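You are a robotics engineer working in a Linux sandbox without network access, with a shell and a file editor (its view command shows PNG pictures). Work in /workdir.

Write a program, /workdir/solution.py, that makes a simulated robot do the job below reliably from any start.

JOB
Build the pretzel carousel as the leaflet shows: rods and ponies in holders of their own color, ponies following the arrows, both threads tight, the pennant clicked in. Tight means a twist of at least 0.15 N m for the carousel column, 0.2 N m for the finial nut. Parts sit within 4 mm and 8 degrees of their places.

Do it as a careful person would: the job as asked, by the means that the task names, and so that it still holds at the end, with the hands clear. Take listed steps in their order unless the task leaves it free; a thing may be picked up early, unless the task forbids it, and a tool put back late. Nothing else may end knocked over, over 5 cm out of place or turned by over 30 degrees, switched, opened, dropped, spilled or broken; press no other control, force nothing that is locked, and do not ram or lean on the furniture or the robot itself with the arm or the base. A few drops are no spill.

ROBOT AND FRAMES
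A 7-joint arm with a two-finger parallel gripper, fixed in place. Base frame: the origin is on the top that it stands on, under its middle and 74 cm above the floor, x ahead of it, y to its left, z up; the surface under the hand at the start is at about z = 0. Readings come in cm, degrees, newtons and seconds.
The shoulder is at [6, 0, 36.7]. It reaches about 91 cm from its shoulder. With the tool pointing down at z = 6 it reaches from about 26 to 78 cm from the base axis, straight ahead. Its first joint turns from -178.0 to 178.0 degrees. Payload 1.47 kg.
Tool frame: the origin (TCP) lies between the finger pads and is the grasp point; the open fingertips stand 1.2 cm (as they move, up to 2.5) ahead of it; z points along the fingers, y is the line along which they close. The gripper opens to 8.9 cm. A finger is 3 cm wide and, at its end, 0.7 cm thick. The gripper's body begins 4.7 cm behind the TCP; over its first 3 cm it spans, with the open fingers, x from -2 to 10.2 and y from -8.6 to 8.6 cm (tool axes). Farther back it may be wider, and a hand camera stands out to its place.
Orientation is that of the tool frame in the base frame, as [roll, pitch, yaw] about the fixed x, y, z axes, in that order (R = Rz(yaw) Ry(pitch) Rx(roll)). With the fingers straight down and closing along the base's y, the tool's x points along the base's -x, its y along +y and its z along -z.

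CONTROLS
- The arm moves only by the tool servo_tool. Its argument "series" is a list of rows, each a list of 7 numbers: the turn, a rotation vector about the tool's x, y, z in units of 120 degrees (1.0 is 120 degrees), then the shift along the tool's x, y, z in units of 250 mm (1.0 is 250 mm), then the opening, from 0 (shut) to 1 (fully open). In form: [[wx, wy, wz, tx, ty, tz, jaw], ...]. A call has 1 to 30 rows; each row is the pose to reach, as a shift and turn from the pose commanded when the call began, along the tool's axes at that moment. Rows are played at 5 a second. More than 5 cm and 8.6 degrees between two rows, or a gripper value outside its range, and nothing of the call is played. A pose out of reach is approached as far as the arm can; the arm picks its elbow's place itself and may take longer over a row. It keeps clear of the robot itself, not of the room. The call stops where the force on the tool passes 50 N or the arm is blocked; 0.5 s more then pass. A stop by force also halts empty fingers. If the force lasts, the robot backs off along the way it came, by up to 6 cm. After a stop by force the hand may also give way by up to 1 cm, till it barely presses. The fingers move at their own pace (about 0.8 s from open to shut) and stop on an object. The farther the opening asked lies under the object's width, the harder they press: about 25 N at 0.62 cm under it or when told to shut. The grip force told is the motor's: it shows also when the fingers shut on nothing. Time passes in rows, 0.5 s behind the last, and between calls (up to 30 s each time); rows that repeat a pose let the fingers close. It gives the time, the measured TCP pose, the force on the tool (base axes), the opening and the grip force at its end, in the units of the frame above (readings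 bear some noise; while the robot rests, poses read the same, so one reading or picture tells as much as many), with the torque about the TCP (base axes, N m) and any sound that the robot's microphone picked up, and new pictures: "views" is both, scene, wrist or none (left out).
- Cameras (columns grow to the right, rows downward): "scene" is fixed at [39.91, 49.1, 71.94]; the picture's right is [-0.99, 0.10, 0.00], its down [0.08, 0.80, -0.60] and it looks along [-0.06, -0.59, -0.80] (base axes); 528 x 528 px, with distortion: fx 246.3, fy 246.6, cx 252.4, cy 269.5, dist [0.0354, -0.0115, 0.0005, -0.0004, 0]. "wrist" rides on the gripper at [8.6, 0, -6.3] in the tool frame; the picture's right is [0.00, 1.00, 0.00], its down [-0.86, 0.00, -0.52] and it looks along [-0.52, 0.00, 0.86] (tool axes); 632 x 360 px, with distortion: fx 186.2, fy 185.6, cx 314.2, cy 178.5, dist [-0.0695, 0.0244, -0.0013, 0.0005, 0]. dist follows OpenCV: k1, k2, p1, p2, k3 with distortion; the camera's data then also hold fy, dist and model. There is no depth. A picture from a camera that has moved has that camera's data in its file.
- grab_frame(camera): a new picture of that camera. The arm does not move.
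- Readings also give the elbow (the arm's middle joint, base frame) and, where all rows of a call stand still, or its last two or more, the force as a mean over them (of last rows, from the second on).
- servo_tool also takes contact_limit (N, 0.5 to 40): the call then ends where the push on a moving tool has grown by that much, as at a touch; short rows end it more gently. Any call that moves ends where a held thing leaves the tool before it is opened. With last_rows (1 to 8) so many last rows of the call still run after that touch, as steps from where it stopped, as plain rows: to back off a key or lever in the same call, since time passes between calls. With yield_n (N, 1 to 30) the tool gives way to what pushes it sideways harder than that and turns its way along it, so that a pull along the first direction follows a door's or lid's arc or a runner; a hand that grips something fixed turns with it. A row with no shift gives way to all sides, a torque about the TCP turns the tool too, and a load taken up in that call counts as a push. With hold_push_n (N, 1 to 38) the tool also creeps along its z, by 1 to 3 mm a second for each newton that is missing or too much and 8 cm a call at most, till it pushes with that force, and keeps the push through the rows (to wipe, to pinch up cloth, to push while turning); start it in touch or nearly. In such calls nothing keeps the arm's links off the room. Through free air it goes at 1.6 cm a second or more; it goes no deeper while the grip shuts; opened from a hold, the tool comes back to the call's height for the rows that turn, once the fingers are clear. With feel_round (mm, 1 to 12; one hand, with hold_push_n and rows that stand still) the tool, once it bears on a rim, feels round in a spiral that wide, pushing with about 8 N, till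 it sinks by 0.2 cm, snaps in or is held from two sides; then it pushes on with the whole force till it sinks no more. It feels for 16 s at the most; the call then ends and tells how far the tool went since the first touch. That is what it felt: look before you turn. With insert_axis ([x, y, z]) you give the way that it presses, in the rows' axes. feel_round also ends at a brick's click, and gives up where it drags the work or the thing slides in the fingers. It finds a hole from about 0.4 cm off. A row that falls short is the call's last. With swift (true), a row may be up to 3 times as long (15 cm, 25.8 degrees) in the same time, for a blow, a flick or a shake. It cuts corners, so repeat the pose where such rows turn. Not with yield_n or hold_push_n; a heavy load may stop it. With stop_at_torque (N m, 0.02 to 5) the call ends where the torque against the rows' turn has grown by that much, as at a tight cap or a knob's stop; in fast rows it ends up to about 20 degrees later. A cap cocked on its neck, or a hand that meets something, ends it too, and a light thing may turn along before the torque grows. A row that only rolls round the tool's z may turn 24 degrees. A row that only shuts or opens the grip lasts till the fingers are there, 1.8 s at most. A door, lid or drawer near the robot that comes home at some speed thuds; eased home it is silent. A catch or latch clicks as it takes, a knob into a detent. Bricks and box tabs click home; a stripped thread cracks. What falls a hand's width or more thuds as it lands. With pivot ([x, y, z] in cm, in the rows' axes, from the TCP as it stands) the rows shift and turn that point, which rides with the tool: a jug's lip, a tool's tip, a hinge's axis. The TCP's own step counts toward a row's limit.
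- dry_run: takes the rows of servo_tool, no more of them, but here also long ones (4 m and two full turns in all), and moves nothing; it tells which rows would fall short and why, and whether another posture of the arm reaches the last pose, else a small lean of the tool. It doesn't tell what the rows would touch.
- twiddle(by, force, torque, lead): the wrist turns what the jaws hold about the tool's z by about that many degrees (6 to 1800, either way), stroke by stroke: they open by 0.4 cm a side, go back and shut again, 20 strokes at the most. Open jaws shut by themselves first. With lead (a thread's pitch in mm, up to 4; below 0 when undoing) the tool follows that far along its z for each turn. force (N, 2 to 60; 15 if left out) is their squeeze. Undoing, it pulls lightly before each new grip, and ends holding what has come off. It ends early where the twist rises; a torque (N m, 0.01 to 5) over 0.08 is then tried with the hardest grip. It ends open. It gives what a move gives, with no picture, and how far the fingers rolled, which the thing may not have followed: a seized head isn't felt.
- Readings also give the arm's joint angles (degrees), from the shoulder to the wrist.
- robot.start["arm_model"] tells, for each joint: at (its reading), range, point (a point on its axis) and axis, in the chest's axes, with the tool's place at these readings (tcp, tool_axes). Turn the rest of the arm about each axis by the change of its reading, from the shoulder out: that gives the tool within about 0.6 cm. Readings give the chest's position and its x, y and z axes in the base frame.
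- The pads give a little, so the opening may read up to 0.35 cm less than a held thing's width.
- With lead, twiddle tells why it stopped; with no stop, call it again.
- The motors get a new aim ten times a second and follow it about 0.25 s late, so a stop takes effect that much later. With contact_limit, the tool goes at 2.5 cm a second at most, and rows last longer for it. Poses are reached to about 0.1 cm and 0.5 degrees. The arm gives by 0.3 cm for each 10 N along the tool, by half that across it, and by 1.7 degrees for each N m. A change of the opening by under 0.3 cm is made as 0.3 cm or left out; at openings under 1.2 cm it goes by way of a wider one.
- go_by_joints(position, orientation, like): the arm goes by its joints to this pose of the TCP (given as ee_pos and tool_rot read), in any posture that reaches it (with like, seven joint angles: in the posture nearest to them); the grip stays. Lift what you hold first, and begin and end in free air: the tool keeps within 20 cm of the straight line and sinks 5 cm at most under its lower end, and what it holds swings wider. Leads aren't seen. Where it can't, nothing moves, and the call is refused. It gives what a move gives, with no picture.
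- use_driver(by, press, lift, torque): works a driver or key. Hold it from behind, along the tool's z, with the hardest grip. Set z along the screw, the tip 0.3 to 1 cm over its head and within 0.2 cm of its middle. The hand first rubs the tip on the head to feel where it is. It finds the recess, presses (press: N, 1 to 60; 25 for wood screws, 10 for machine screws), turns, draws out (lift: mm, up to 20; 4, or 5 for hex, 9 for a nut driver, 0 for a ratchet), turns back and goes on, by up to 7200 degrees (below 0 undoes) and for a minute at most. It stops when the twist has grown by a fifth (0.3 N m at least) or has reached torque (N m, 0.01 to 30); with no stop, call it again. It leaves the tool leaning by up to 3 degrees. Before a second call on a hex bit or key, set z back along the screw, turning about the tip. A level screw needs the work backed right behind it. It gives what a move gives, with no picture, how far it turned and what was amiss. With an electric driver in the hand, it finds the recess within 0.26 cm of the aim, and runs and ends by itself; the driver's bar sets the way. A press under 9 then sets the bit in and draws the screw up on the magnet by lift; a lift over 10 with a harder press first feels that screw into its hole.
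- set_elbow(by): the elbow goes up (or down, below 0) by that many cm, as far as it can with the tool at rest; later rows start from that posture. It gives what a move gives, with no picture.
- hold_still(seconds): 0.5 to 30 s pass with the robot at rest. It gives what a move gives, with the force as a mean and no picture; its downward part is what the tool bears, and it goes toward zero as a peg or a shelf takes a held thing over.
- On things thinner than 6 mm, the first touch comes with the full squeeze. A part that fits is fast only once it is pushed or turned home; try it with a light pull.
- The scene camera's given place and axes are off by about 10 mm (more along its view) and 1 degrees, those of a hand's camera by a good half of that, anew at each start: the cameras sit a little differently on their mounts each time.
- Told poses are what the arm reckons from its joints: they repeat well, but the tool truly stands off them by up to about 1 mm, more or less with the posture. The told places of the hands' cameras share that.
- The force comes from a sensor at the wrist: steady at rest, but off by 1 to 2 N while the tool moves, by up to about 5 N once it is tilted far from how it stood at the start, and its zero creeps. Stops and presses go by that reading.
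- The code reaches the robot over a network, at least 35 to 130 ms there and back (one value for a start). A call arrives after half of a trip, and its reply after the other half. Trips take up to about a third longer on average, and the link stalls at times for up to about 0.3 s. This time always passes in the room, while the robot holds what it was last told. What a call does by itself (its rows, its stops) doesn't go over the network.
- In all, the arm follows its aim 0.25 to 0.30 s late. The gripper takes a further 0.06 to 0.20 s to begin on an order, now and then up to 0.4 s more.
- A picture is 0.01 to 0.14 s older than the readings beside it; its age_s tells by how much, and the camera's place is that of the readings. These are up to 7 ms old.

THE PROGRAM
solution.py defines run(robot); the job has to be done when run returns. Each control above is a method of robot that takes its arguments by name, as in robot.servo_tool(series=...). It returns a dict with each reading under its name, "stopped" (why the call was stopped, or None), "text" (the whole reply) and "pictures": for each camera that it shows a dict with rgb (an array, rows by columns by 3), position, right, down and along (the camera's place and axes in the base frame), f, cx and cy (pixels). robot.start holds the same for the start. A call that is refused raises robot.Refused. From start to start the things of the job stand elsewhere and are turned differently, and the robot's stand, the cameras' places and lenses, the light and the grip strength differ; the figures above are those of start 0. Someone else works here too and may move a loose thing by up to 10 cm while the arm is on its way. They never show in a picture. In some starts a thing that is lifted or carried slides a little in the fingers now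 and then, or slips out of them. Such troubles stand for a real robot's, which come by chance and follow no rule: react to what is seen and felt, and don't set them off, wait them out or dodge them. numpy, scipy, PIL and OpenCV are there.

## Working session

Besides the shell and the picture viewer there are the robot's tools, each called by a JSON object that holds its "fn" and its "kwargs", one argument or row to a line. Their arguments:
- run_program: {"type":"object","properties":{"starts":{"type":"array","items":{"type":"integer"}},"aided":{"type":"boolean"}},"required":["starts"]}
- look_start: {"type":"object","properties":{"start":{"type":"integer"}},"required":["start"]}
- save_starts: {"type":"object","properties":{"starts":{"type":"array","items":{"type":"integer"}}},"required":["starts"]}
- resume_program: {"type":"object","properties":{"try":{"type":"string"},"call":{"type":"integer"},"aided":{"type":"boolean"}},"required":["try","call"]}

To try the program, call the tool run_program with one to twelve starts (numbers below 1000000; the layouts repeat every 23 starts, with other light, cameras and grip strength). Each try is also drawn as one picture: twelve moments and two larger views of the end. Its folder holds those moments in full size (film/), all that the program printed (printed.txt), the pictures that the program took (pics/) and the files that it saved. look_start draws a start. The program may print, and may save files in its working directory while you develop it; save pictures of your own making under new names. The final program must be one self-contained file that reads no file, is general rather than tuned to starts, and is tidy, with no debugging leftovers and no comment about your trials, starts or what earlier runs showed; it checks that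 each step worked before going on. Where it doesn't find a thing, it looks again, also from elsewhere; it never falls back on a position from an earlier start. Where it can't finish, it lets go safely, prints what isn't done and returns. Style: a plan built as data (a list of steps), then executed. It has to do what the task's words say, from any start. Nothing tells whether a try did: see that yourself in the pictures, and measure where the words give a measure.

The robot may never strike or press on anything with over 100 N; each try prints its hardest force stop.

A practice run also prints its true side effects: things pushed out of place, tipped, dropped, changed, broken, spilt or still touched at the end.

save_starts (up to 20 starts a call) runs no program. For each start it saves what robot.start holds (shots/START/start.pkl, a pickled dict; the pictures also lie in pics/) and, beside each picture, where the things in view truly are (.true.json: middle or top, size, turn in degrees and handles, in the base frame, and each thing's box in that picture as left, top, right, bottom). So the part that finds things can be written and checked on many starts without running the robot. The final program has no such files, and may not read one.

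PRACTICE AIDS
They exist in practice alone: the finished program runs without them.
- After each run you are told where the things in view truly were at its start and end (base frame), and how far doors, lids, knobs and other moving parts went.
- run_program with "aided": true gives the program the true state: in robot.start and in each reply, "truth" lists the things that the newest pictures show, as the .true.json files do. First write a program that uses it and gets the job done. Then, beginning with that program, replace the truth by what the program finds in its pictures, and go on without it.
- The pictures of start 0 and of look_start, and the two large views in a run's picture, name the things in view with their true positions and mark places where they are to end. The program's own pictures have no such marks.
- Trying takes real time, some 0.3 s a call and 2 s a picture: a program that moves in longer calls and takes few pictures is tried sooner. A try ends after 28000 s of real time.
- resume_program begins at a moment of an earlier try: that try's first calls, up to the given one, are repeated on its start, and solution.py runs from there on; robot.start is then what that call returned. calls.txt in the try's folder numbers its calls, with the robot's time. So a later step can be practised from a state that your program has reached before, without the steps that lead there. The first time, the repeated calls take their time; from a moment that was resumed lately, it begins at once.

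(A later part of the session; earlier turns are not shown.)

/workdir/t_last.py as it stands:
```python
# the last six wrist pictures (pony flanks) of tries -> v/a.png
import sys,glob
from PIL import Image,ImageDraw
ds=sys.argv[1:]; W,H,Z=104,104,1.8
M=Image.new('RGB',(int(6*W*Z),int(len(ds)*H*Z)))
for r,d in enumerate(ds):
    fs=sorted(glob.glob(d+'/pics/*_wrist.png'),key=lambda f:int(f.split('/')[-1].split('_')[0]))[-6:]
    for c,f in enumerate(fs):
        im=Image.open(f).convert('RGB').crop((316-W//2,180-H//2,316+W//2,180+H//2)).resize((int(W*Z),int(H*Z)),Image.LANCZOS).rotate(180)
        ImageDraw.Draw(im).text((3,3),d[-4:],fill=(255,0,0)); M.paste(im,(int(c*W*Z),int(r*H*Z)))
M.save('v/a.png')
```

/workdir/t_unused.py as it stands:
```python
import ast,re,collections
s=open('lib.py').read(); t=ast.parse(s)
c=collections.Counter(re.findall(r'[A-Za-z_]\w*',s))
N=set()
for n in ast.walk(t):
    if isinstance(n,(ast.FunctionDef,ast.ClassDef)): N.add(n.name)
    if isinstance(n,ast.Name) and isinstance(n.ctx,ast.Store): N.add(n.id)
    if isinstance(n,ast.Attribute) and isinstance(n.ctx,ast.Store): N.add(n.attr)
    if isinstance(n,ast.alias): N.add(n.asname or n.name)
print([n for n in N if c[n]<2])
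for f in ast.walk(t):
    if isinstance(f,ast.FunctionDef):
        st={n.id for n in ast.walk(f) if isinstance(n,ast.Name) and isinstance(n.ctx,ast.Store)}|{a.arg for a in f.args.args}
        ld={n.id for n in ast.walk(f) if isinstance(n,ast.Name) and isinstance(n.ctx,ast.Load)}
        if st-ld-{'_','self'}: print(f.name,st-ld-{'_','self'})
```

{"fn": "run_program", "kwargs": {
  "starts": [1162,1163,1164,1165,1166,1167,1168,1169,1170,1171,1172]
}}

```text
start 1162: the program ran to its end; ended at 1632 s after 770 calls; force stops 0; side effects: none; picture: runs/085_start1162/film.png
truly, at the start (base frame, cm): carousel base middle [33.4, 10.8, 2.1], turned -53.0 degrees; rod guide middle [19.8, 24.4, 1.0], turned 48.0 degrees; pink pretzel rod middle [38.3, -6.2, 7.4], turned 131.0 degrees; white pretzel rod middle [47.0, 1.2, 7.4], turned 131.0 degrees; pink pretzel rod middle [41.2, -3.7, 7.4], turned 131.0 degrees; white pretzel rod middle [49.9, 3.7, 7.4], turned 131.0 degrees; pink pretzel rod middle [44.1, -1.3, 7.4], turned 131.0 degrees; white pretzel rod middle [52.7, 6.2, 7.4], turned 131.0 degrees; blue pony middle [43.0, -17.3, 4.0], turned -78.0 degrees; yellow pony middle [48.8, -16.1, 4.0], turned -78.0 degrees; purple pony middle [54.7, -14.8, 4.0], turned -78.0 degrees; blue pony middle [44.7, -25.7, 4.0], turned -78.0 degrees; yellow pony middle [50.6, -24.5, 4.0], turned -78.0 degrees; purple pony middle [56.5, -23.3, 4.0], turned -78.0 degrees; striped canopy middle [8.3, 51.0, 2.9], turned 44.0 degrees; carousel column middle [22.7, 2.7, 1.1], turned 164.0 degrees
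truly, at the end (base frame, cm): carousel base middle [27.9, -26.2, 2.1], turned -53.0 degrees; pink pretzel rod middle [27.4, -22.2, 8.8], turned 88.0 degrees; white pretzel rod middle [24.2, -24.6, 8.8], turned -173.0 degrees; white pretzel rod middle [31.1, -23.8, 8.8], turned 37.0 degrees; blue pony middle [23.5, -20.3, 5.6], turned -144.0 degrees; yellow pony middle [20.5, -27.0, 5.6], turned -84.0 degrees; yellow pony middle [35.2, -25.4, 5.6], turned 96.0 degrees; purple pony middle [30.8, -19.4, 5.6], turned 156.0 degrees; striped canopy middle [27.8, -26.2, 15.9], turned -159.0 degrees; carousel column middle [27.9, -26.2, 11.2], turned -42.0 degrees; finial nut middle [27.9, -26.2, 20.2], turned -70.0 degrees; pennant middle [26.2, -26.4, 22.7], turned -173.0 degrees; rod holder middle [43.9, -1.4, 1.5], turned -50.0 degrees; pony board middle [49.8, -20.7, 1.1], turned -77.0 degrees
done: make room round the base
done: screw on the column
done: seat the rod guide
done: seat the white rod
done: seat the white rod
done: seat the white rod
done: seat the pink rod
done: seat the pink rod
done: seat the pink rod
done: seat the yellow pony
done: seat the blue pony
seat the blue pony: the blue pony is not where it was
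done: seat the blue pony
done: seat the yellow pony
done: seat the purple pony
done: seat the purple pony
done: look over the base
done: seat the canopy
done: screw on the finial nut
done: click in the pennant
done: look over the base

start 1163: the program ran to its end; ended at 1356 s after 702 calls; force stops 0; side effects: none; picture: runs/085_start1163/film.png
truly, at the start (base frame, cm): carousel base middle [40.3, 28.1, 2.1], turned 101.0 degrees; rod guide middle [19.8, 29.6, 1.0], turned 22.0 degrees; pink pretzel rod middle [57.2, 11.8, 7.4], turned 179.0 degrees; white pretzel rod middle [57.5, 23.2, 7.4], turned 179.0 degrees; pink pretzel rod middle [57.3, 15.6, 7.4], turned 179.0 degrees; white pretzel rod middle [57.6, 27.0, 7.4], turned 179.0 degrees; pink pretzel rod middle [57.4, 19.4, 7.4], turned 179.0 degrees; white pretzel rod middle [57.7, 30.8, 7.4], turned 179.0 degrees; blue pony middle [68.9, 19.0, 4.0], turned -10.0 degrees; yellow pony middle [69.9, 24.9, 4.0], turned -10.0 degrees; purple pony middle [70.9, 30.8, 4.0], turned -10.0 degrees; blue pony middle [77.3, 17.5, 4.0], turned -10.0 degrees; yellow pony middle [78.3, 23.4, 4.0], turned -10.0 degrees; purple pony middle [79.3, 29.4, 4.0], turned -10.0 degrees; striped canopy middle [-2.1, 30.9, 2.9], turned -43.0 degrees; carousel column middle [44.3, 6.4, 1.1], turned -133.0 degrees
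truly, at the end (base frame, cm): carousel base middle [40.3, 28.1, 2.1], turned 101.0 degrees; pink pretzel rod middle [37.8, 31.3, 8.8], turned -124.0 degrees; white pretzel rod middle [41.7, 31.8, 8.8], turned 176.0 degrees; blue pony middle [38.9, 35.4, 5.6], turned -169.0 degrees; yellow pony middle [33.3, 30.6, 5.6], turned -110.0 degrees; purple pony middle [45.9, 32.9, 5.6], turned 131.0 degrees; purple pony middle [34.6, 23.3, 5.6], turned -49.0 degrees; striped canopy middle [40.3, 28.0, 15.9], turned -18.0 degrees; finial nut middle [40.3, 28.1, 20.2], turned -135.0 degrees; pennant middle [41.5, 29.2, 22.7], turned 41.0 degrees; leaflet middle [37.6, 50.8, 13.3], turned -1.0 degrees; peg block middle [23.5, 15.0, 1.2], turned 0.0 degrees
done: make room round the base
done: screw on the column
done: seat the rod guide
done: seat the pink rod
done: seat the pink rod
done: seat the pink rod
done: seat the white rod
done: seat the white rod
done: seat the white rod
done: seat the blue pony
done: seat the yellow pony
done: seat the purple pony
done: seat the blue pony
done: seat the yellow pony
done: seat the purple pony
done: look over the base
done: seat the canopy
done: screw on the finial nut
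done: click in the pennant
done: look over the base

start 1164: the program ran to its end; ended at 1638 s after 857 calls; force stops 0; side effects: none; picture: runs/085_start1164/film.png
truly, at the start (base frame, cm): carousel base middle [33.9, 14.7, 2.1], turned -55.0 degrees; rod guide middle [59.8, 13.3, 1.0], turned 23.0 degrees; pink pretzel rod middle [23.1, 1.3, 7.4], turned 48.0 degrees; white pretzel rod middle [31.6, -6.3, 7.4], turned 48.0 degrees; pink pretzel rod middle [25.9, -1.2, 7.4], turned 48.0 degrees; white pretzel rod middle [34.4, -8.9, 7.4], turned 48.0 degrees; pink pretzel rod middle [28.7, -3.8, 7.4], turned 48.0 degrees; white pretzel rod middle [37.2, -11.4, 7.4], turned 48.0 degrees; blue pony middle [22.2, -16.5, 4.0], turned -141.0 degrees; yellow pony middle [25.9, -21.2, 4.0], turned -141.0 degrees; purple pony middle [29.7, -25.9, 4.0], turned -141.0 degrees; blue pony middle [15.5, -21.9, 4.0], turned -141.0 degrees; yellow pony middle [19.2, -26.6, 4.0], turned -141.0 degrees; purple pony middle [23.0, -31.2, 4.0], turned -141.0 degrees; striped canopy middle [82.4, 23.8, 2.9], turned -158.0 degrees; carousel column middle [51.9, 2.8, 1.1], turned 155.0 degrees
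truly, at the end (base frame, cm): carousel base middle [36.8, 19.6, 2.1], turned -45.0 degrees; blue pony middle [31.5, 24.9, 5.6], turned -135.0 degrees; yellow pony middle [29.6, 17.7, 5.6], turned -76.0 degrees; purple pony middle [38.8, 26.8, 5.6], turned 165.0 degrees; striped canopy middle [36.7, 19.5, 15.9], turned -132.0 degrees; finial nut middle [36.8, 19.6, 20.2], turned -173.0 degrees; pennant middle [37.2, 21.2, 22.7], turned 75.0 degrees; rod holder middle [28.6, -3.6, 1.5], turned -132.0 degrees; peg block middle [50.6, 22.3, 1.2], turned -135.0 degrees
make room round the base: the base is not where it was
make room round the base: the arm was stopped on its way: the held thing left the tool; the commanded pose is now the measured one
done: make room round the base
done: screw on the column
done: seat the rod guide
done: seat the white rod
done: seat the white rod
done: seat the white rod
done: seat the pink rod
done: seat the pink rod
done: seat the pink rod
done: seat the purple pony
done: seat the purple pony
done: seat the yellow pony
done: seat the yellow pony
done: seat the blue pony
seat the blue pony: the blue pony is not where it was
done: seat the blue pony
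done: look over the base
done: seat the canopy
done: screw on the finial nut
done: click in the pennant
done: look over the base

start 1165: the program ran to its end; ended at 1558 s after 768 calls; force stops 0; side effects: none; picture: runs/085_start1165/film.png
truly, at the start (base frame, cm): carousel base middle [31.8, 7.0, 2.1], turned 39.0 degrees; rod guide middle [44.8, -6.4, 1.0], turned 47.0 degrees; pink pretzel rod middle [23.1, -9.3, 7.4], turned 36.0 degrees; white pretzel rod middle [29.9, -18.5, 7.4], turned 36.0 degrees; pink pretzel rod middle [25.4, -12.3, 7.4], turned 36.0 degrees; white pretzel rod middle [32.1, -21.5, 7.4], turned 36.0 degrees; pink pretzel rod middle [27.6, -15.4, 7.4], turned 36.0 degrees; white pretzel rod middle [34.4, -24.6, 7.4], turned 36.0 degrees; blue pony middle [8.8, -19.4, 4.0], turned -125.0 degrees; yellow pony middle [13.7, -22.9, 4.0], turned -125.0 degrees; purple pony middle [18.6, -26.3, 4.0], turned -125.0 degrees; blue pony middle [3.9, -26.4, 4.0], turned -125.0 degrees; yellow pony middle [8.8, -29.9, 4.0], turned -125.0 degrees; purple pony middle [13.7, -33.3, 4.0], turned -125.0 degrees; striped canopy middle [72.0, 21.8, 2.9], turned 71.0 degrees; carousel column middle [55.9, 12.2, 1.1], turned 179.0 degrees
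truly, at the end (base frame, cm): carousel base middle [33.4, 24.1, 2.1], turned 39.0 degrees; pink pretzel rod middle [35.8, 21.0, 8.8], turned 25.0 degrees; white pretzel rod middle [31.9, 20.4, 8.8], turned -6.0 degrees; pink pretzel rod middle [29.4, 23.5, 8.8], turned -140.0 degrees; yellow pony middle [34.5, 16.9, 5.6], turned 9.0 degrees; purple pony middle [40.3, 21.5, 5.6], turned 69.0 degrees; blue pony middle [27.6, 19.5, 5.6], turned -51.0 degrees; purple pony middle [26.5, 26.8, 5.6], turned -111.0 degrees; striped canopy middle [33.4, 24.2, 15.9], turned 113.0 degrees; carousel column middle [33.4, 24.1, 11.2], turned 155.0 degrees; finial nut middle [33.4, 24.1, 20.2], turned 88.0 degrees; pennant middle [33.1, 25.8, 22.7], turned 99.0 degrees; peg block middle [45.1, 15.9, 1.2], turned -135.0 degrees
done: make room round the base
done: screw on the column
done: seat the rod guide
done: seat the white rod
done: seat the white rod
done: seat the white rod
done: seat the pink rod
done: seat the pink rod
done: seat the pink rod
done: seat the purple pony
done: seat the yellow pony
done: seat the purple pony
seat the blue pony: things don't stand as planned
done: seat the blue pony
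done: seat the yellow pony
done: seat the blue pony
done: look over the base
done: seat the canopy
done: screw on the finial nut
done: click in the pennant
done: look over the base

start 1166: the program ran to its end; ended at 1815 s after 889 calls; force stops 0; side effects: none; picture: runs/085_start1166/film.png
truly, at the start (base frame, cm): carousel base middle [26.6, 14.1, 2.1], turned -86.0 degrees; rod guide middle [32.8, 35.0, 1.0], turned -95.0 degrees; pink pretzel rod middle [23.3, -4.3, 7.4], turned 94.0 degrees; white pretzel rod middle [34.6, -3.5, 7.4], turned 94.0 degrees; pink pretzel rod middle [27.1, -4.0, 7.4], turned 94.0 degrees; white pretzel rod middle [38.4, -3.2, 7.4], turned 94.0 degrees; pink pretzel rod middle [30.8, -3.8, 7.4], turned 94.0 degrees; white pretzel rod middle [42.2, -2.9, 7.4], turned 94.0 degrees; blue pony middle [17.9, -18.0, 4.0], turned -73.0 degrees; yellow pony middle [23.7, -16.3, 4.0], turned -73.0 degrees; purple pony middle [29.4, -14.6, 4.0], turned -73.0 degrees; blue pony middle [20.4, -26.3, 4.0], turned -73.0 degrees; yellow pony middle [26.1, -24.6, 4.0], turned -73.0 degrees; purple pony middle [31.9, -22.9, 4.0], turned -73.0 degrees; striped canopy middle [38.2, 55.5, 2.9], turned 123.0 degrees; carousel column middle [7.1, 43.8, 1.1], turned 89.0 degrees
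truly, at the end (base frame, cm): carousel base middle [34.0, 18.1, 2.1], turned -77.0 degrees; blue pony middle [32.3, 25.3, 5.6], turned -167.0 degrees; yellow pony middle [26.9, 20.2, 5.6], turned -107.0 degrees; purple pony middle [28.6, 13.1, 5.6], turned -47.0 degrees; striped canopy middle [34.0, 18.1, 15.9], turned 124.0 degrees; finial nut middle [34.0, 18.1, 20.2], turned -105.0 degrees; pennant middle [34.0, 19.8, 22.7], turned 90.0 degrees; peg block middle [20.0, 31.5, 1.2], turned -90.0 degrees; rod holder middle [30.7, -3.8, 1.5], turned -86.0 degrees; leaflet middle [56.0, 13.3, 13.3], turned -91.0 degrees
done: make room round the base
screw on the column: the column is not where it was
done: screw on the column
done: seat the rod guide
done: seat the white rod
done: seat the white rod
done: seat the white rod
done: seat the pink rod
done: seat the pink rod
seat the pink rod: the pink rod is not where it was
done: seat the pink rod
done: seat the purple pony
done: seat the yellow pony
done: seat the blue pony
done: seat the purple pony
done: seat the yellow pony
seat the blue pony: the blue pony is not where it was
seat the blue pony: the arm was stopped on its way: the held thing left the tool; the commanded pose is now the measured one
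done: seat the blue pony
done: look over the base
done: seat the canopy
done: screw on the finial nut
click in the pennant: things don't stand as planned
done: click in the pennant
done: look over the base

start 1167: the program ran to its end; ended at 1957 s after 1041 calls; force stops 0; side effects: none; picture: runs/085_start1167/film.png
truly, at the start (base frame, cm): carousel base middle [27.3, 21.7, 2.1], turned 123.0 degrees; rod guide middle [56.0, 11.1, 1.0], turned -145.0 degrees; pink pretzel rod middle [26.7, -3.4, 7.4], turned 42.0 degrees; white pretzel rod middle [34.2, -11.9, 7.4], turned 42.0 degrees; pink pretzel rod middle [29.2, -6.2, 7.4], turned 42.0 degrees; white pretzel rod middle [36.8, -14.8, 7.4], turned 42.0 degrees; pink pretzel rod middle [31.7, -9.1, 7.4], turned 42.0 degrees; white pretzel rod middle [39.3, -17.6, 7.4], turned 42.0 degrees; blue pony middle [19.7, -14.3, 4.0], turned -141.0 degrees; yellow pony middle [23.5, -19.0, 4.0], turned -141.0 degrees; purple pony middle [27.3, -23.6, 4.0], turned -141.0 degrees; blue pony middle [13.1, -19.8, 4.0], turned -141.0 degrees; yellow pony middle [16.9, -24.4, 4.0], turned -141.0 degrees; purple pony middle [20.7, -29.1, 4.0], turned -141.0 degrees; striped canopy middle [68.8, 36.5, 2.9], turned -36.0 degrees; carousel column middle [78.2, 20.6, 1.1], turned -130.0 degrees
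truly, at the end (base frame, cm): carousel base middle [34.1, 23.0, 2.1], turned 123.0 degrees; white pretzel rod middle [37.7, 21.2, 8.8], turned -19.0 degrees; pink pretzel rod middle [34.3, 19.0, 8.8], turned 18.0 degrees; white pretzel rod middle [30.7, 20.8, 8.8], turned 123.0 degrees; blue pony middle [38.2, 16.8, 5.6], turned 33.0 degrees; yellow pony middle [41.5, 23.4, 5.6], turned 93.0 degrees; purple pony middle [30.8, 16.4, 5.6], turned -28.0 degrees; blue pony middle [30.1, 29.2, 5.6], turned -148.0 degrees; yellow pony middle [26.7, 22.7, 5.6], turned -87.0 degrees; purple pony middle [37.5, 29.6, 5.6], turned 152.0 degrees; striped canopy middle [34.1, 23.0, 15.9], turned -32.0 degrees; carousel column middle [34.1, 23.0, 11.2], turned -96.0 degrees; finial nut middle [53.1, 36.5, 1.3], turned -137.0 degrees; pennant middle [22.5, -1.5, 3.3], turned -138.0 degrees; peg block middle [50.6, 22.3, 1.2], turned -135.0 degrees
done: make room round the base
done: screw on the column
done: seat the rod guide
done: seat the white rod
done: seat the white rod
done: seat the white rod
done: seat the pink rod
done: seat the pink rod
done: seat the pink rod
done: seat the purple pony
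done: seat the purple pony
done: seat the yellow pony
done: seat the yellow pony
done: seat the blue pony
done: seat the blue pony
done: look over the base
seat the canopy: the canopy is not where it was
seat the canopy: the canopy is not where it was
done: seat the canopy
screw on the finial nut: the arm was stopped on its way: the held thing left the tool; the commanded pose is now the measured one
screw on the finial nut: the finial nut is not where it was
screw on the finial nut: the finial nut is not where it was
screw on the finial nut: no grip serves for the finial nut
screw on the finial nut: no grip serves for the finial nut
screw on the finial nut: no grip serves for the finial nut
screw on the finial nut: no grip serves for the finial nut
screw on the finial nut: no grip serves for the finial nut
screw on the finial nut: no grip serves for the finial nut
screw on the finial nut: no grip serves for the finial nut
screw on the finial nut: no grip serves for the finial nut
screw on the finial nut: no grip serves for the finial nut
not done: screw on the finial nut
not done: click in the pennant
not done: look over the base

start 1168: the program ran to its end; ended at 1615 s after 841 calls; force stops 0; side effects: none; picture: runs/085_start1168/film.png
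truly, at the start (base frame, cm): carousel base middle [37.8, -2.5, 2.1], turned -135.0 degrees; rod guide middle [53.1, 8.2, 1.0], turned -153.0 degrees; pink pretzel rod middle [22.0, -6.1, 7.4], turned 49.0 degrees; white pretzel rod middle [30.6, -13.5, 7.4], turned 49.0 degrees; pink pretzel rod middle [24.9, -8.6, 7.4], turned 49.0 degrees; white pretzel rod middle [33.5, -16.0, 7.4], turned 49.0 degrees; pink pretzel rod middle [27.8, -11.0, 7.4], turned 49.0 degrees; white pretzel rod middle [36.4, -18.5, 7.4], turned 49.0 degrees; blue pony middle [17.9, -18.9, 4.0], turned -156.0 degrees; yellow pony middle [20.3, -24.4, 4.0], turned -156.0 degrees; purple pony middle [22.7, -29.9, 4.0], turned -156.0 degrees; blue pony middle [10.0, -22.3, 4.0], turned -156.0 degrees; yellow pony middle [12.4, -27.8, 4.0], turned -156.0 degrees; purple pony middle [14.8, -33.3, 4.0], turned -156.0 degrees; striped canopy middle [72.3, 21.2, 2.9], turned -14.0 degrees; carousel column middle [22.2, 5.1, 1.1], turned -152.0 degrees
truly, at the end (base frame, cm): carousel base middle [37.8, -2.5, 2.1], turned -135.0 degrees; pink pretzel rod middle [35.0, 0.4, 8.8], turned 171.0 degrees; white pretzel rod middle [38.9, 1.3, 8.8], turned 75.0 degrees; purple pony middle [44.9, -4.4, 5.6], turned 74.0 degrees; blue pony middle [43.2, 2.9, 5.6], turned 135.0 degrees; yellow pony middle [36.0, 4.7, 5.6], turned -166.0 degrees; purple pony middle [30.7, -0.5, 5.6], turned -106.0 degrees; striped canopy middle [37.8, -2.5, 15.9], turned -32.0 degrees; carousel column middle [37.8, -2.5, 11.2], turned -108.0 degrees; finial nut middle [37.8, -2.5, 20.2], turned 82.0 degrees; pennant middle [38.7, -1.1, 22.7], turned 59.0 degrees; rod holder middle [27.7, -11.0, 1.5], turned -131.0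 degrees; peg block middle [43.5, 15.2, 1.2], turned -135.0 degrees; leaflet middle [54.6, -22.1, 13.3], turned -133.0 degrees; pony board middle [16.2, -26.2, 1.1], turned -156.0 degrees
done: make room round the base
screw on the column: the column is not where it was
done: screw on the column
done: seat the rod guide
done: seat the white rod
done: seat the white rod
done: seat the white rod
done: seat the pink rod
done: seat the pink rod
done: seat the pink rod
done: seat the purple pony
done: seat the purple pony
done: seat the yellow pony
done: seat the yellow pony
seat the blue pony: the blue pony doesn't go in
done: seat the blue pony
done: seat the blue pony
done: look over the base
done: seat the canopy
done: screw on the finial nut
done: click in the pennant
done: look over the base

start 1169: the program ran to its end; ended at 1408 s after 710 calls; force stops 0; side effects: none; picture: runs/085_start1169/film.png
truly, at the start (base frame, cm): carousel base middle [32.3, 36.0, 2.1], turned -86.0 degrees; rod guide middle [34.8, 56.5, 1.0], turned -165.0 degrees; pink pretzel rod middle [20.9, 21.8, 7.4], turned 87.0 degrees; white pretzel rod middle [32.3, 21.2, 7.4], turned 87.0 degrees; pink pretzel rod middle [24.7, 21.6, 7.4], turned 87.0 degrees; white pretzel rod middle [36.1, 21.0, 7.4], turned 87.0 degrees; pink pretzel rod middle [28.5, 21.4, 7.4], turned 87.0 degrees; white pretzel rod middle [39.9, 20.8, 7.4], turned 87.0 degrees; blue pony middle [28.3, 1.9, 4.0], turned -54.0 degrees; yellow pony middle [33.1, 5.4, 4.0], turned -54.0 degrees; purple pony middle [37.9, 9.0, 4.0], turned -54.0 degrees; blue pony middle [33.3, -5.1, 4.0], turned -54.0 degrees; yellow pony middle [38.2, -1.5, 4.0], turned -54.0 degrees; purple pony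 middle [43.0, 2.0, 4.0], turned -54.0 degrees; striped canopy middle [33.2, 77.6, 2.9], turned 54.0 degrees; carousel column middle [14.8, 33.2, 1.1], turned 4.0 degrees
truly, at the end (base frame, cm): carousel base middle [32.3, 36.0, 2.1], turned -86.0 degrees; white pretzel rod middle [30.4, 32.4, 8.8], turned 49.0 degrees; pink pretzel rod middle [28.3, 35.9, 8.8], turned -146.0 degrees; blue pony middle [32.8, 28.6, 5.6], turned 3.0 degrees; blue pony middle [31.8, 43.4, 5.6], turned -176.0 degrees; yellow pony middle [25.7, 39.2, 5.6], turned -117.0 degrees; purple pony middle [26.1, 31.8, 5.6], turned -56.0 degrees; striped canopy middle [32.2, 36.0, 15.9], turned 56.0 degrees; finial nut middle [32.3, 36.0, 20.2], turned 159.0 degrees; pennant middle [32.6, 37.6, 22.7], turned 79.0 degrees; rod holder middle [28.4, 21.4, 1.5], turned -93.0 degrees; peg block middle [20.0, 51.5, 1.2], turned -90.0 degrees; leaflet middle [55.5, 38.5, 13.3], turned -93.0 degrees; pony board middle [35.8, 1.9, 1.1], turned -54.0 degrees
done: make room round the base
done: screw on the column
done: seat the rod guide
done: seat the white rod
done: seat the white rod
done: seat the white rod
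done: seat the pink rod
done: seat the pink rod
done: seat the pink rod
done: seat the purple pony
done: seat the purple pony
done: seat the yellow pony
done: seat the blue pony
done: seat the yellow pony
done: seat the blue pony
done: look over the base
done: seat the canopy
done: screw on the finial nut
done: click in the pennant
done: look over the base

start 1170: the program ran to its end; ended at 1311 s after 623 calls; force stops 0; side effects: none; picture: runs/085_start1170/film.png
truly, at the start (base frame, cm): carousel base middle [33.9, -3.4, 2.1], turned -51.0 degrees; rod guide middle [28.2, 22.6, 1.0], turned 37.0 degrees; pink pretzel rod middle [44.8, -15.6, 7.4], turned 129.0 degrees; white pretzel rod middle [53.6, -8.4, 7.4], turned 129.0 degrees; pink pretzel rod middle [47.7, -13.2, 7.4], turned 129.0 degrees; white pretzel rod middle [56.5, -6.0, 7.4], turned 129.0 degrees; pink pretzel rod middle [50.7, -10.8, 7.4], turned 129.0 degrees; white pretzel rod middle [59.5, -3.6, 7.4], turned 129.0 degrees; blue pony middle [54.7, -28.8, 4.0], turned -24.0 degrees; yellow pony middle [57.1, -23.3, 4.0], turned -24.0 degrees; purple pony middle [59.5, -17.8, 4.0], turned -24.0 degrees; blue pony middle [62.5, -32.3, 4.0], turned -24.0 degrees; yellow pony middle [65.0, -26.8, 4.0], turned -24.0 degrees; purple pony middle [67.4, -21.3, 4.0], turned -24.0 degrees; striped canopy middle [6.9, 33.8, 2.9], turned 96.0 degrees; carousel column middle [46.8, 7.8, 1.1], turned -58.0 degrees
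truly, at the end (base frame, cm): carousel base middle [33.9, -3.4, 2.1], turned -51.0 degrees; blue pony middle [38.5, -9.1, 5.6], turned 39.0 degrees; yellow pony middle [26.6, -4.5, 5.6], turned -82.0 degrees; purple pony middle [31.2, -10.3, 5.6], turned -21.0 degrees; blue pony middle [29.2, 2.4, 5.6], turned -141.0 degrees; purple pony middle [36.5, 3.5, 5.6], turned 159.0 degrees; striped canopy middle [33.9, -3.5, 15.9], turned -90.0 degrees; finial nut middle [33.9, -3.4, 20.2], turned -170.0 degrees; pennant middle [32.6, -4.5, 22.7], turned -139.0 degrees; peg block middle [20.2, 8.1, 1.2], turned -45.0 degrees; leaflet middle [57.9, 19.7, 13.3], turned -49.0 degrees; rod holder middle [50.5, -11.0, 1.5], turned -50.0 degrees
done: make room round the base
done: screw on the column
done: seat the rod guide
done: seat the pink rod
done: seat the pink rod
done: seat the pink rod
done: seat the white rod
done: seat the white rod
done: seat the white rod
done: seat the yellow pony
done: seat the purple pony
done: seat the blue pony
done: seat the yellow pony
done: seat the purple pony
done: seat the blue pony
done: look over the base
done: seat the canopy
done: screw on the finial nut
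done: click in the pennant
done: look over the base

start 1171: the program ran to its end; ended at 1390 s after 713 calls; force stops 0; side effects: none; picture: runs/085_start1171/film.png
truly, at the start (base frame, cm): carousel base middle [47.1, 1.3, 2.1], turned -136.0 degrees; rod guide middle [63.4, 14.5, 1.0], turned -121.0 degrees; pink pretzel rod middle [25.7, 0.3, 7.4], turned 40.0 degrees; white pretzel rod middle [33.1, -8.4, 7.4], turned 40.0 degrees; pink pretzel rod middle [28.2, -2.6, 7.4], turned 40.0 degrees; white pretzel rod middle [35.5, -11.3, 7.4], turned 40.0 degrees; pink pretzel rod middle [30.6, -5.5, 7.4], turned 40.0 degrees; white pretzel rod middle [38.0, -14.2, 7.4], turned 40.0 degrees; blue pony middle [16.3, -15.8, 4.0], turned -113.0 degrees; yellow pony middle [21.8, -18.2, 4.0], turned -113.0 degrees; purple pony middle [27.3, -20.6, 4.0], turned -113.0 degrees; blue pony middle [12.9, -23.7, 4.0], turned -113.0 degrees; yellow pony middle [18.4, -26.1, 4.0], turned -113.0 degrees; purple pony middle [23.9, -28.5, 4.0], turned -113.0 degrees; striped canopy middle [73.7, 31.1, 2.9], turned 48.0 degrees; carousel column middle [41.9, 27.0, 1.1], turned 32.0 degrees
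truly, at the end (base frame, cm): carousel base middle [47.0, 1.3, 2.1], turned -136.0 degrees; blue pony middle [41.8, -3.9, 5.6], turned -46.0 degrees; blue pony middle [52.3, 6.4, 5.6], turned 134.0 degrees; yellow pony middle [45.2, 8.5, 5.6], turned -166.0 degrees; purple pony middle [40.0, 3.3, 5.6], turned -106.0 degrees; striped canopy middle [47.0, 1.2, 15.9], turned 31.0 degrees; finial nut middle [47.0, 1.3, 20.2], turned 86.0 degrees; pennant middle [48.2, 2.4, 22.7], turned 45.0 degrees; rod holder middle [30.5, -5.3, 1.5], turned -140.0 degrees; peg block middle [50.6, 22.3, 1.2], turned -135.0 degrees; leaflet middle [64.3, -14.8, 13.3], turned -135.0 degrees
done: make room round the base
done: screw on the column
done: seat the rod guide
done: seat the white rod
done: seat the white rod
done: seat the white rod
done: seat the pink rod
done: seat the pink rod
done: seat the pink rod
done: seat the purple pony
done: seat the purple pony
done: seat the yellow pony
done: seat the blue pony
done: seat the yellow pony
done: seat the blue pony
done: look over the base
done: seat the canopy
done: screw on the finial nut
done: click in the pennant
done: look over the base

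start 1172: the program ran to its end; ended at 1662 s after 883 calls; force stops 0; side effects: none; picture: runs/085_start1172/film.png
truly, at the start (base frame, cm): carousel base middle [39.5, 8.2, 2.1], turned 51.0 degrees; rod guide middle [64.7, 13.2, 1.0], turned -137.0 degrees; pink pretzel rod middle [25.6, -1.4, 7.4], turned 43.0 degrees; white pretzel rod middle [33.4, -9.8, 7.4], turned 43.0 degrees; pink pretzel rod middle [28.2, -4.2, 7.4], turned 43.0 degrees; white pretzel rod middle [35.9, -12.5, 7.4], turned 43.0 degrees; pink pretzel rod middle [30.8, -7.0, 7.4], turned 43.0 degrees; white pretzel rod middle [38.5, -15.3, 7.4], turned 43.0 degrees; blue pony middle [16.9, -14.5, 4.0], turned -126.0 degrees; yellow pony middle [21.7, -18.0, 4.0], turned -126.0 degrees; purple pony middle [26.6, -21.5, 4.0], turned -126.0 degrees; blue pony middle [11.9, -21.5, 4.0], turned -126.0 degrees; yellow pony middle [16.7, -25.0, 4.0], turned -126.0 degrees; purple pony middle [21.6, -28.5, 4.0], turned -126.0 degrees; striped canopy middle [79.3, 26.1, 2.9], turned -147.0 degrees; carousel column middle [47.1, 28.2, 1.1], turned -6.0 degrees
truly, at the end (base frame, cm): carousel base middle [39.4, 8.2, 2.1], turned 51.0 degrees; pink pretzel rod middle [40.1, 12.1, 8.8], turned 111.0 degrees; white pretzel rod middle [36.4, 10.7, 8.8], turned 141.0 degrees; blue pony middle [44.1, 13.8, 5.6], turned 141.0 degrees; yellow pony middle [36.8, 15.1, 5.6], turned -160.0 degrees; purple pony middle [32.1, 9.4, 5.6], turned -100.0 degrees; striped canopy middle [39.4, 8.2, 15.9], turned -139.0 degrees; finial nut middle [39.4, 8.2, 20.2], turned 96.0 degrees; pennant middle [40.5, 9.4, 22.7], turned 50.0 degrees; rod holder middle [30.6, -6.7, 1.5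], turned -137.0 degrees; peg block middle [55.3, 22.3, 1.2], turned -128.0 degrees
done: make room round the base
done: screw on the column
done: seat the rod guide
done: seat the white rod
done: seat the white rod
done: seat the white rod
done: seat the pink rod
done: seat the pink rod
done: seat the pink rod
done: seat the purple pony
done: seat the purple pony
done: seat the yellow pony
seat the yellow pony: the yellow pony doesn't go in
seat the yellow pony: the arm was stopped on its way: the held thing left the tool; the commanded pose is now the measured one
seat the yellow pony: the yellow pony is not where it was
done: seat the blue pony
done: seat the blue pony
done: seat the yellow pony
done: look over the base
done: seat the canopy
done: screw on the finial nut
done: click in the pennant
done: look over the base
```

```bash
cd /workdir && python3 t_last.py runs/085_start* && echo "warnings:" && grep -il "warning" runs/085_start*/printed.txt; cmp solution.py runs/085_start1172/solution.py && cmp solution.py runs/084_start1173/solution.py && echo same_file; echo "left the tool:"; grep -c "left the tool" runs/08[45]_start*/printed.txt | grep -v ":0"; echo "not done:"; grep -l "not done" runs/08[45]_start*/printed.txt; echo "tidy:"; awk 'length>130' solution.py; python3 t_unused.py; grep -n -E "open\(|pickle|\.save\(|imwrite|truth|np\.load|TODO|debug" solution.py; grep -n "^import\|^from" solution.py; grep -n "print(" solution.py
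```

```text
warnings:
same_file
left the tool:
runs/084_start1174/printed.txt:1
runs/084_start1181/printed.txt:1
runs/085_start1164/printed.txt:1
runs/085_start1166/printed.txt:1
runs/085_start1167/printed.txt:1
runs/085_start1172/printed.txt:1
not done:
runs/084_start1181/printed.txt
runs/085_start1167/printed.txt
tidy:
['__add__']
8:import collections
9:import contextlib
10:import dataclasses
11:import functools
12:import itertools
13:import math
14:import operator
16:import cv2
17:import numpy as np
18:from scipy.sparse.csgraph import dijkstra
19:from scipy.spatial.transform import Rotation
1452:                print("warning:", report)
2685:        print("done:", step)
2702:                print(f"{step}: {trouble}")
2708:                    print(f"{step}: {further}")
2731:        print(f"given up: {error!r}")
2733:        print("not done: the whole job")
2738:            print("not done:", step)
```

View /workdir/runs/085_start1167/film.png

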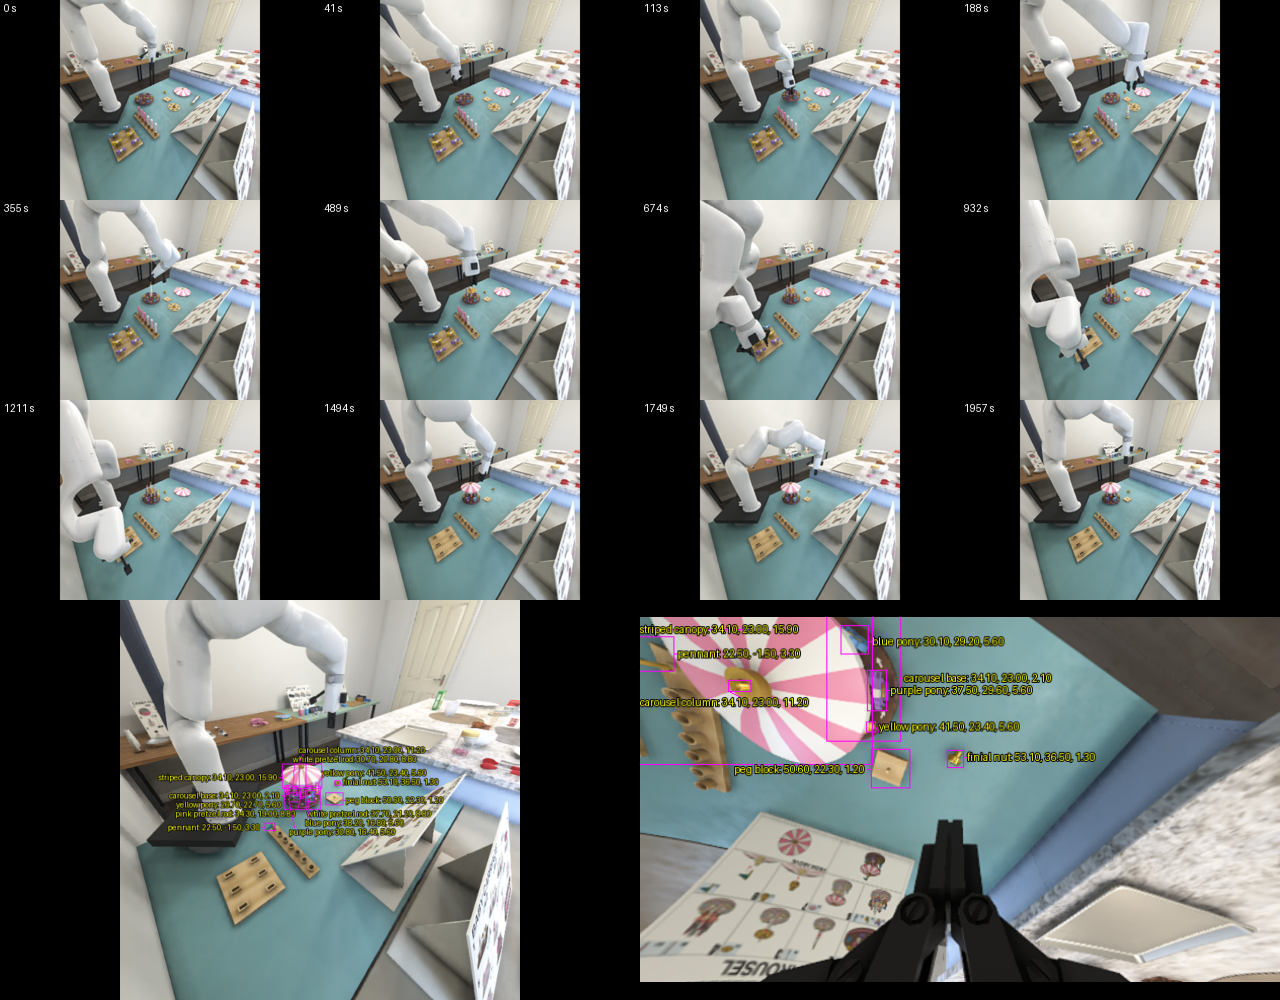

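View /workdir/v/a.png

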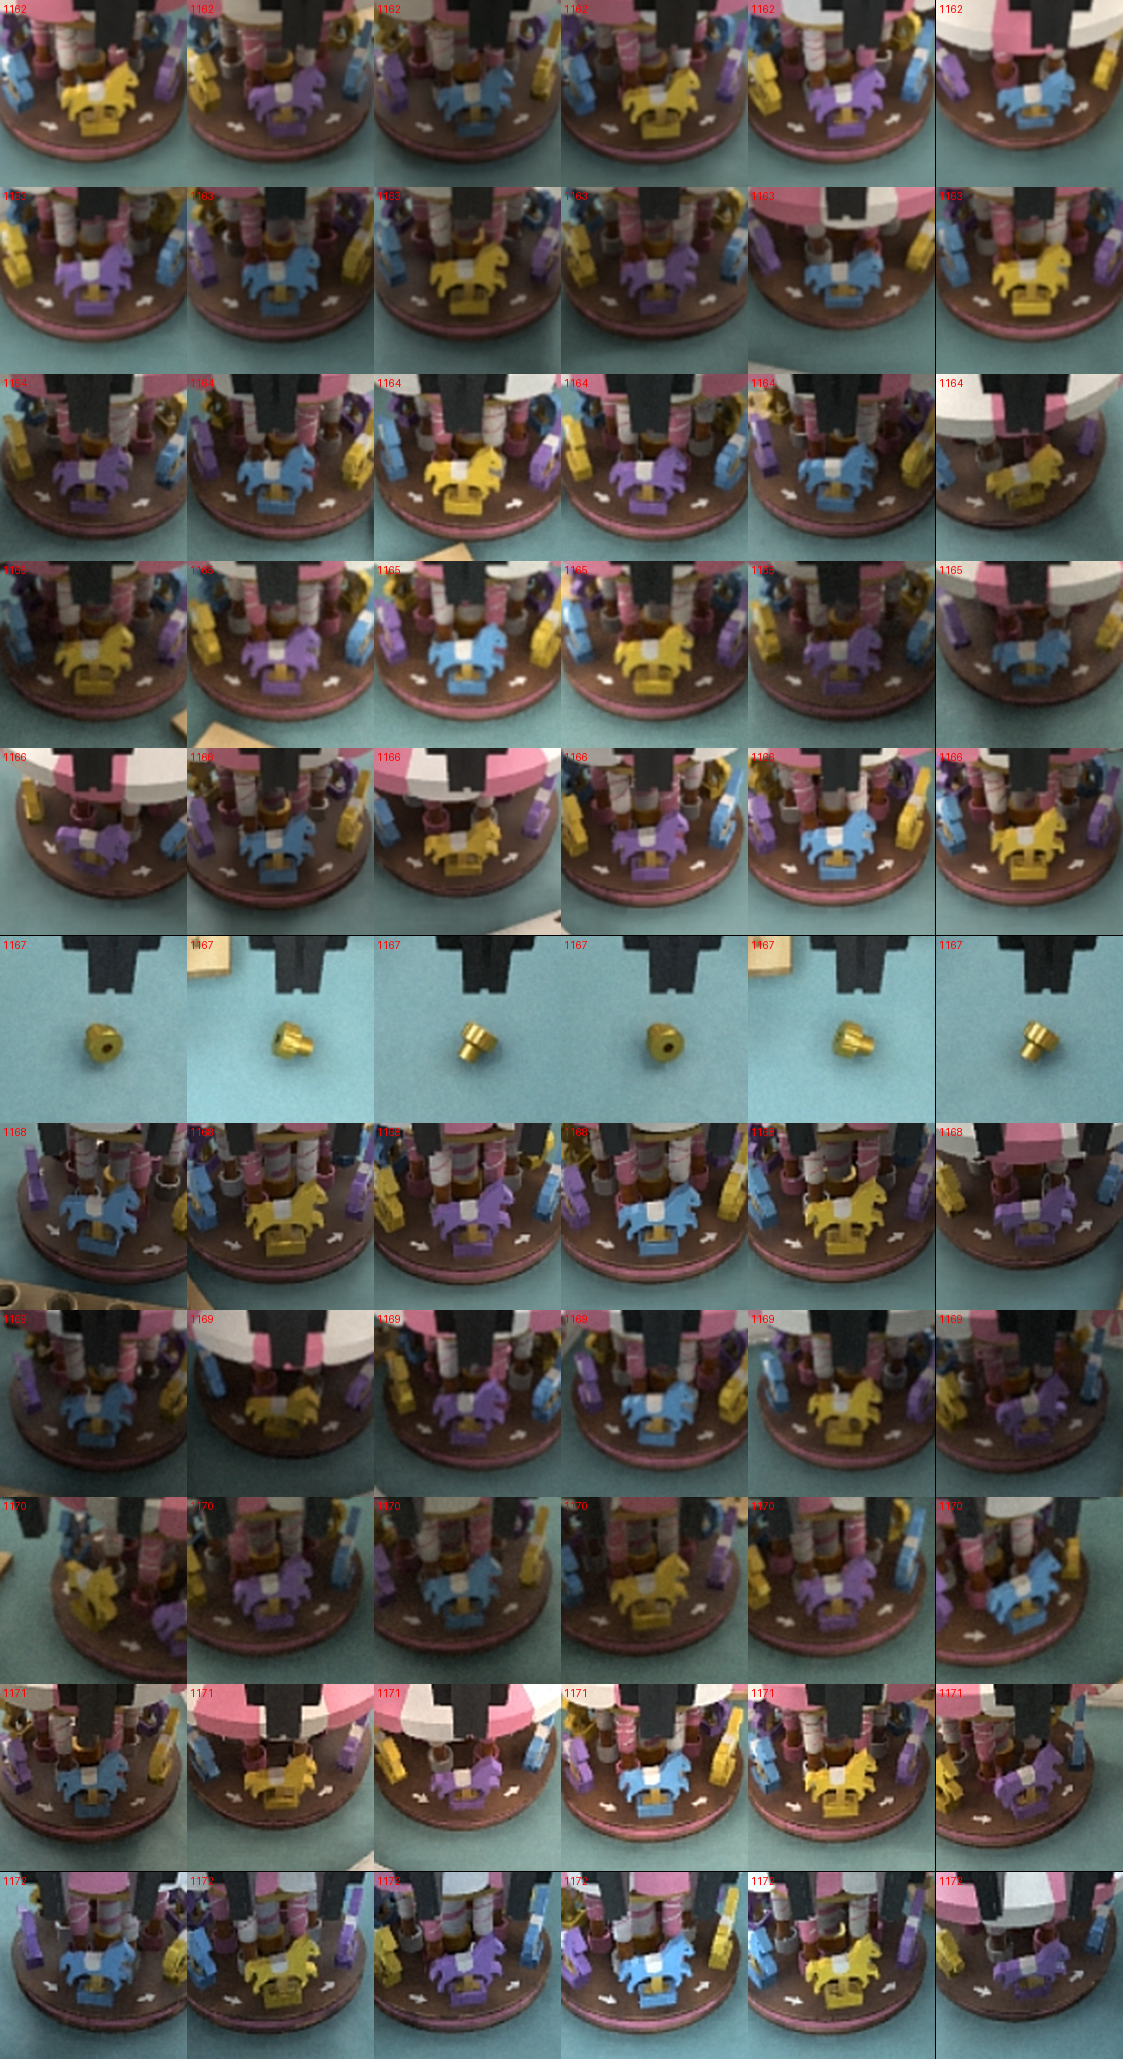

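```bash
cd /workdir && cat t_seq.py; awk '$2>1380' runs/085_start1167/calls.txt | awk '{printf "%s:%d:%s ", $1, $2, substr($4,1,2)}' | head -c 5000; echo; grep -n -A42 "^def nut" src/f_shapes.py | head -80; grep -n "NUT" src/*.py
```

```text
# wrist pictures of a try between two calls -> v/a.png
import glob,json,sys
from PIL import Image,ImageDraw
d,a,b=sys.argv[1],int(sys.argv[2]),int(sys.argv[3])
zmax=float(sys.argv[4]) if len(sys.argv)>4 else 99
calls=[l.split() for l in open(d+'/calls.txt') if l[0].isdigit()]
g=[c for c in calls if c[3]=='grab_frame']
fs=sorted(glob.glob(d+'/pics/*_wrist.png'),key=lambda f:int(f.split('/')[-1].split('_')[0]))
off=len(fs)-len(g)
sel=[(c,fs[i+off]) for i,c in enumerate(g) if a<=int(c[0])<=b and json.load(open(fs[i+off][:-4]+'.json'))['position'][2]<zmax][:42]
W,H=280,200
M=Image.new('RGB',(6*W,(len(sel)+5)//6*H))
for k,(c,f) in enumerate(sel):
    im=Image.open(f).convert('RGB').crop((316-126,120,316+126,300)).resize((W,H),Image.LANCZOS)
    ImageDraw.Draw(im).text((3,3),c[0],fill=(255,0,0)); M.paste(im,(k%6*W,k//6*H))
M.save('v/a.png'); print(len(sel))
746:1383:go 747:1383:gr 748:1386:go 749:1386:gr 750:1389:go 751:1389:gr 752:1395:se 753:1396:go 754:1396:gr 755:1398:se 756:1403:se 757:1403:gr 758:1405:se 759:1406:se 760:1408:se 761:1409:se 762:1412:se 763:1414:go 764:1414:gr 765:1416:go 766:1417:go 767:1418:gr 768:1420:se 769:1420:gr 770:1421:se 771:1427:se 772:1429:se 773:1430:se 774:1432:se 775:1433:se 776:1433:gr 777:1434:se 778:1436:go 779:1437:go 780:1437:gr 781:1443:se 782:1443:gr 783:1445:se 784:1446:se 785:1448:se 786:1449:se 787:1452:se 788:1454:go 789:1455:se 790:1460:go 791:1460:gr 792:1464:go 793:1464:gr 794:1467:go 795:1467:gr 796:1476:go 797:1476:gr 798:1479:go 799:1481:go 800:1481:gr 801:1483:go 802:1485:go 803:1485:gr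 804:1493:se 805:1496:go 806:1498:go 807:1498:gr 808:1500:se 809:1501:se 810:1503:se 811:1505:se 812:1506:se 813:1508:se 814:1509:se 815:1509:gr 816:1511:se 817:1512:se 818:1514:se 819:1515:se 820:1517:se 821:1518:se 822:1521:se 823:1525:go 824:1525:gr 825:1529:go 826:1529:gr 827:1532:go 828:1532:gr 829:1540:go 830:1540:gr 831:1543:go 832:1545:go 833:1545:gr 834:1547:go 835:1549:go 836:1549:gr 837:1556:go 838:1557:go 839:1557:gr 840:1559:go 841:1560:go 842:1560:gr 843:1562:go 844:1562:gr 845:1564:go 846:1566:go 847:1566:gr 848:1569:go 849:1571:go 850:1571:gr 851:1574:go 852:1575:go 853:1576:go 854:1576:gr 855:1579:go 856:1581:go 857:1583:go 858:1584:go 859:1585:gr 860:1586:go 861:1586:gr 862:1599:go 863:1599:gr 864:1602:go 865:1602:gr 866:1605:go 867:1605:gr 868:1607:go 869:1609:go 870:1609:gr 871:1614:se 872:1615:go 873:1615:gr 874:1621:se 875:1621:gr 876:1624:se 877:1629:go 878:1629:gr 879:1633:go 880:1633:gr 881:1636:go 882:1637:gr 883:1644:go 884:1644:gr 885:1647:go 886:1649:go 887:1649:gr 888:1651:go 889:1653:go 890:1653:gr 891:1659:go 892:1661:go 893:1661:gr 894:1663:go 895:1664:go 896:1664:gr 897:1667:go 898:1667:gr 899:1668:go 900:1671:go 901:1671:gr 902:1673:go 903:1675:go 904:1675:gr 905:1676:go 906:1678:go 907:1679:go 908:1679:gr 909:1682:go 910:1684:go 911:1686:go 912:1689:go 913:1689:gr 914:1691:go 915:1691:gr 916:1703:go 917:1703:gr 918:1705:go 919:1705:gr 920:1709:go 921:1709:gr 922:1711:go 923:1712:go 924:1712:gr 925:1720:se 926:1722:go 927:1722:gr 928:1727:se 929:1727:gr 930:1729:se 931:1731:se 932:1732:se 933:1733:se 934:1734:se 935:1735:se 936:1736:se 937:1737:se 938:1742:se 939:1743:se 940:1745:se 941:1749:se 942:1754:go 943:1755:gr 944:1758:go 945:1758:gr 946:1761:go 947:1761:gr 948:1769:go 949:1769:gr 950:1772:go 951:1774:go 952:1774:gr 953:1776:go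 954:1778:go 955:1778:gr 956:1784:go 957:1785:go 958:1785:gr 959:1788:go 960:1789:go 961:1789:gr 962:1791:go 963:1791:gr 964:1792:go 965:1794:go 966:1794:gr 967:1796:go 968:1797:go 969:1797:gr 970:1799:go 971:1800:go 972:1802:go 973:1802:gr 974:1804:go 975:1807:go 976:1808:go 977:1811:go 978:1811:gr 979:1813:go 980:1813:gr 981:1824:go 982:1825:gr 983:1829:go 984:1829:gr 985:1832:go 986:1832:gr 987:1840:go 988:1841:gr 989:1844:go 990:1844:gr 991:1848:go 992:1848:gr 993:1856:go 994:1856:gr 995:1860:go 996:1860:gr 997:1863:go 998:1863:gr 999:1871:go 1000:1871:gr 1001:1875:go 1002:1875:gr 1003:1878:go 1004:1878:gr 1005:1886:go 1006:1886:gr 1007:1889:go 1008:1890:gr 1009:1893:go 1010:1893:gr 1011:1901:go 1012:1901:gr 1013:1904:go 1014:1904:gr 1015:1908:go 1016:1908:gr 1017:1916:go 1018:1916:gr 1019:1919:go 1020:1919:gr 1021:1922:go 1022:1923:gr 1023:1931:go 1024:1931:gr 1025:1934:go 1026:1934:gr 1027:1937:go 1028:1937:gr 1029:1946:go 1030:1946:gr 1031:1949:go 1032:1949:gr 1033:1953:go 1034:1953:gr 1035:1957:go 
src/f_shapes.py:199:NUT = Shape(
src/l_eyes.py:16:SLIPS = dict.fromkeys((BASE, GUIDE, CANOPY, NUT), [(drop, 0, 0, SLIDING, 0.1 * bool(drop)) for drop in (0, 0.5, 1, -0.5)])
src/p_kit.py:23:        self.canopy, self.nut = Thing("canopy", CANOPY), Thing("finial nut", NUT)
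src/q_job.py:8:THREADS = {COLUMN: Thread(0.5, 0.12, 0.15, 0.21), NUT: Thread(0.85, 0.25, 0.2, 0.25)}
```

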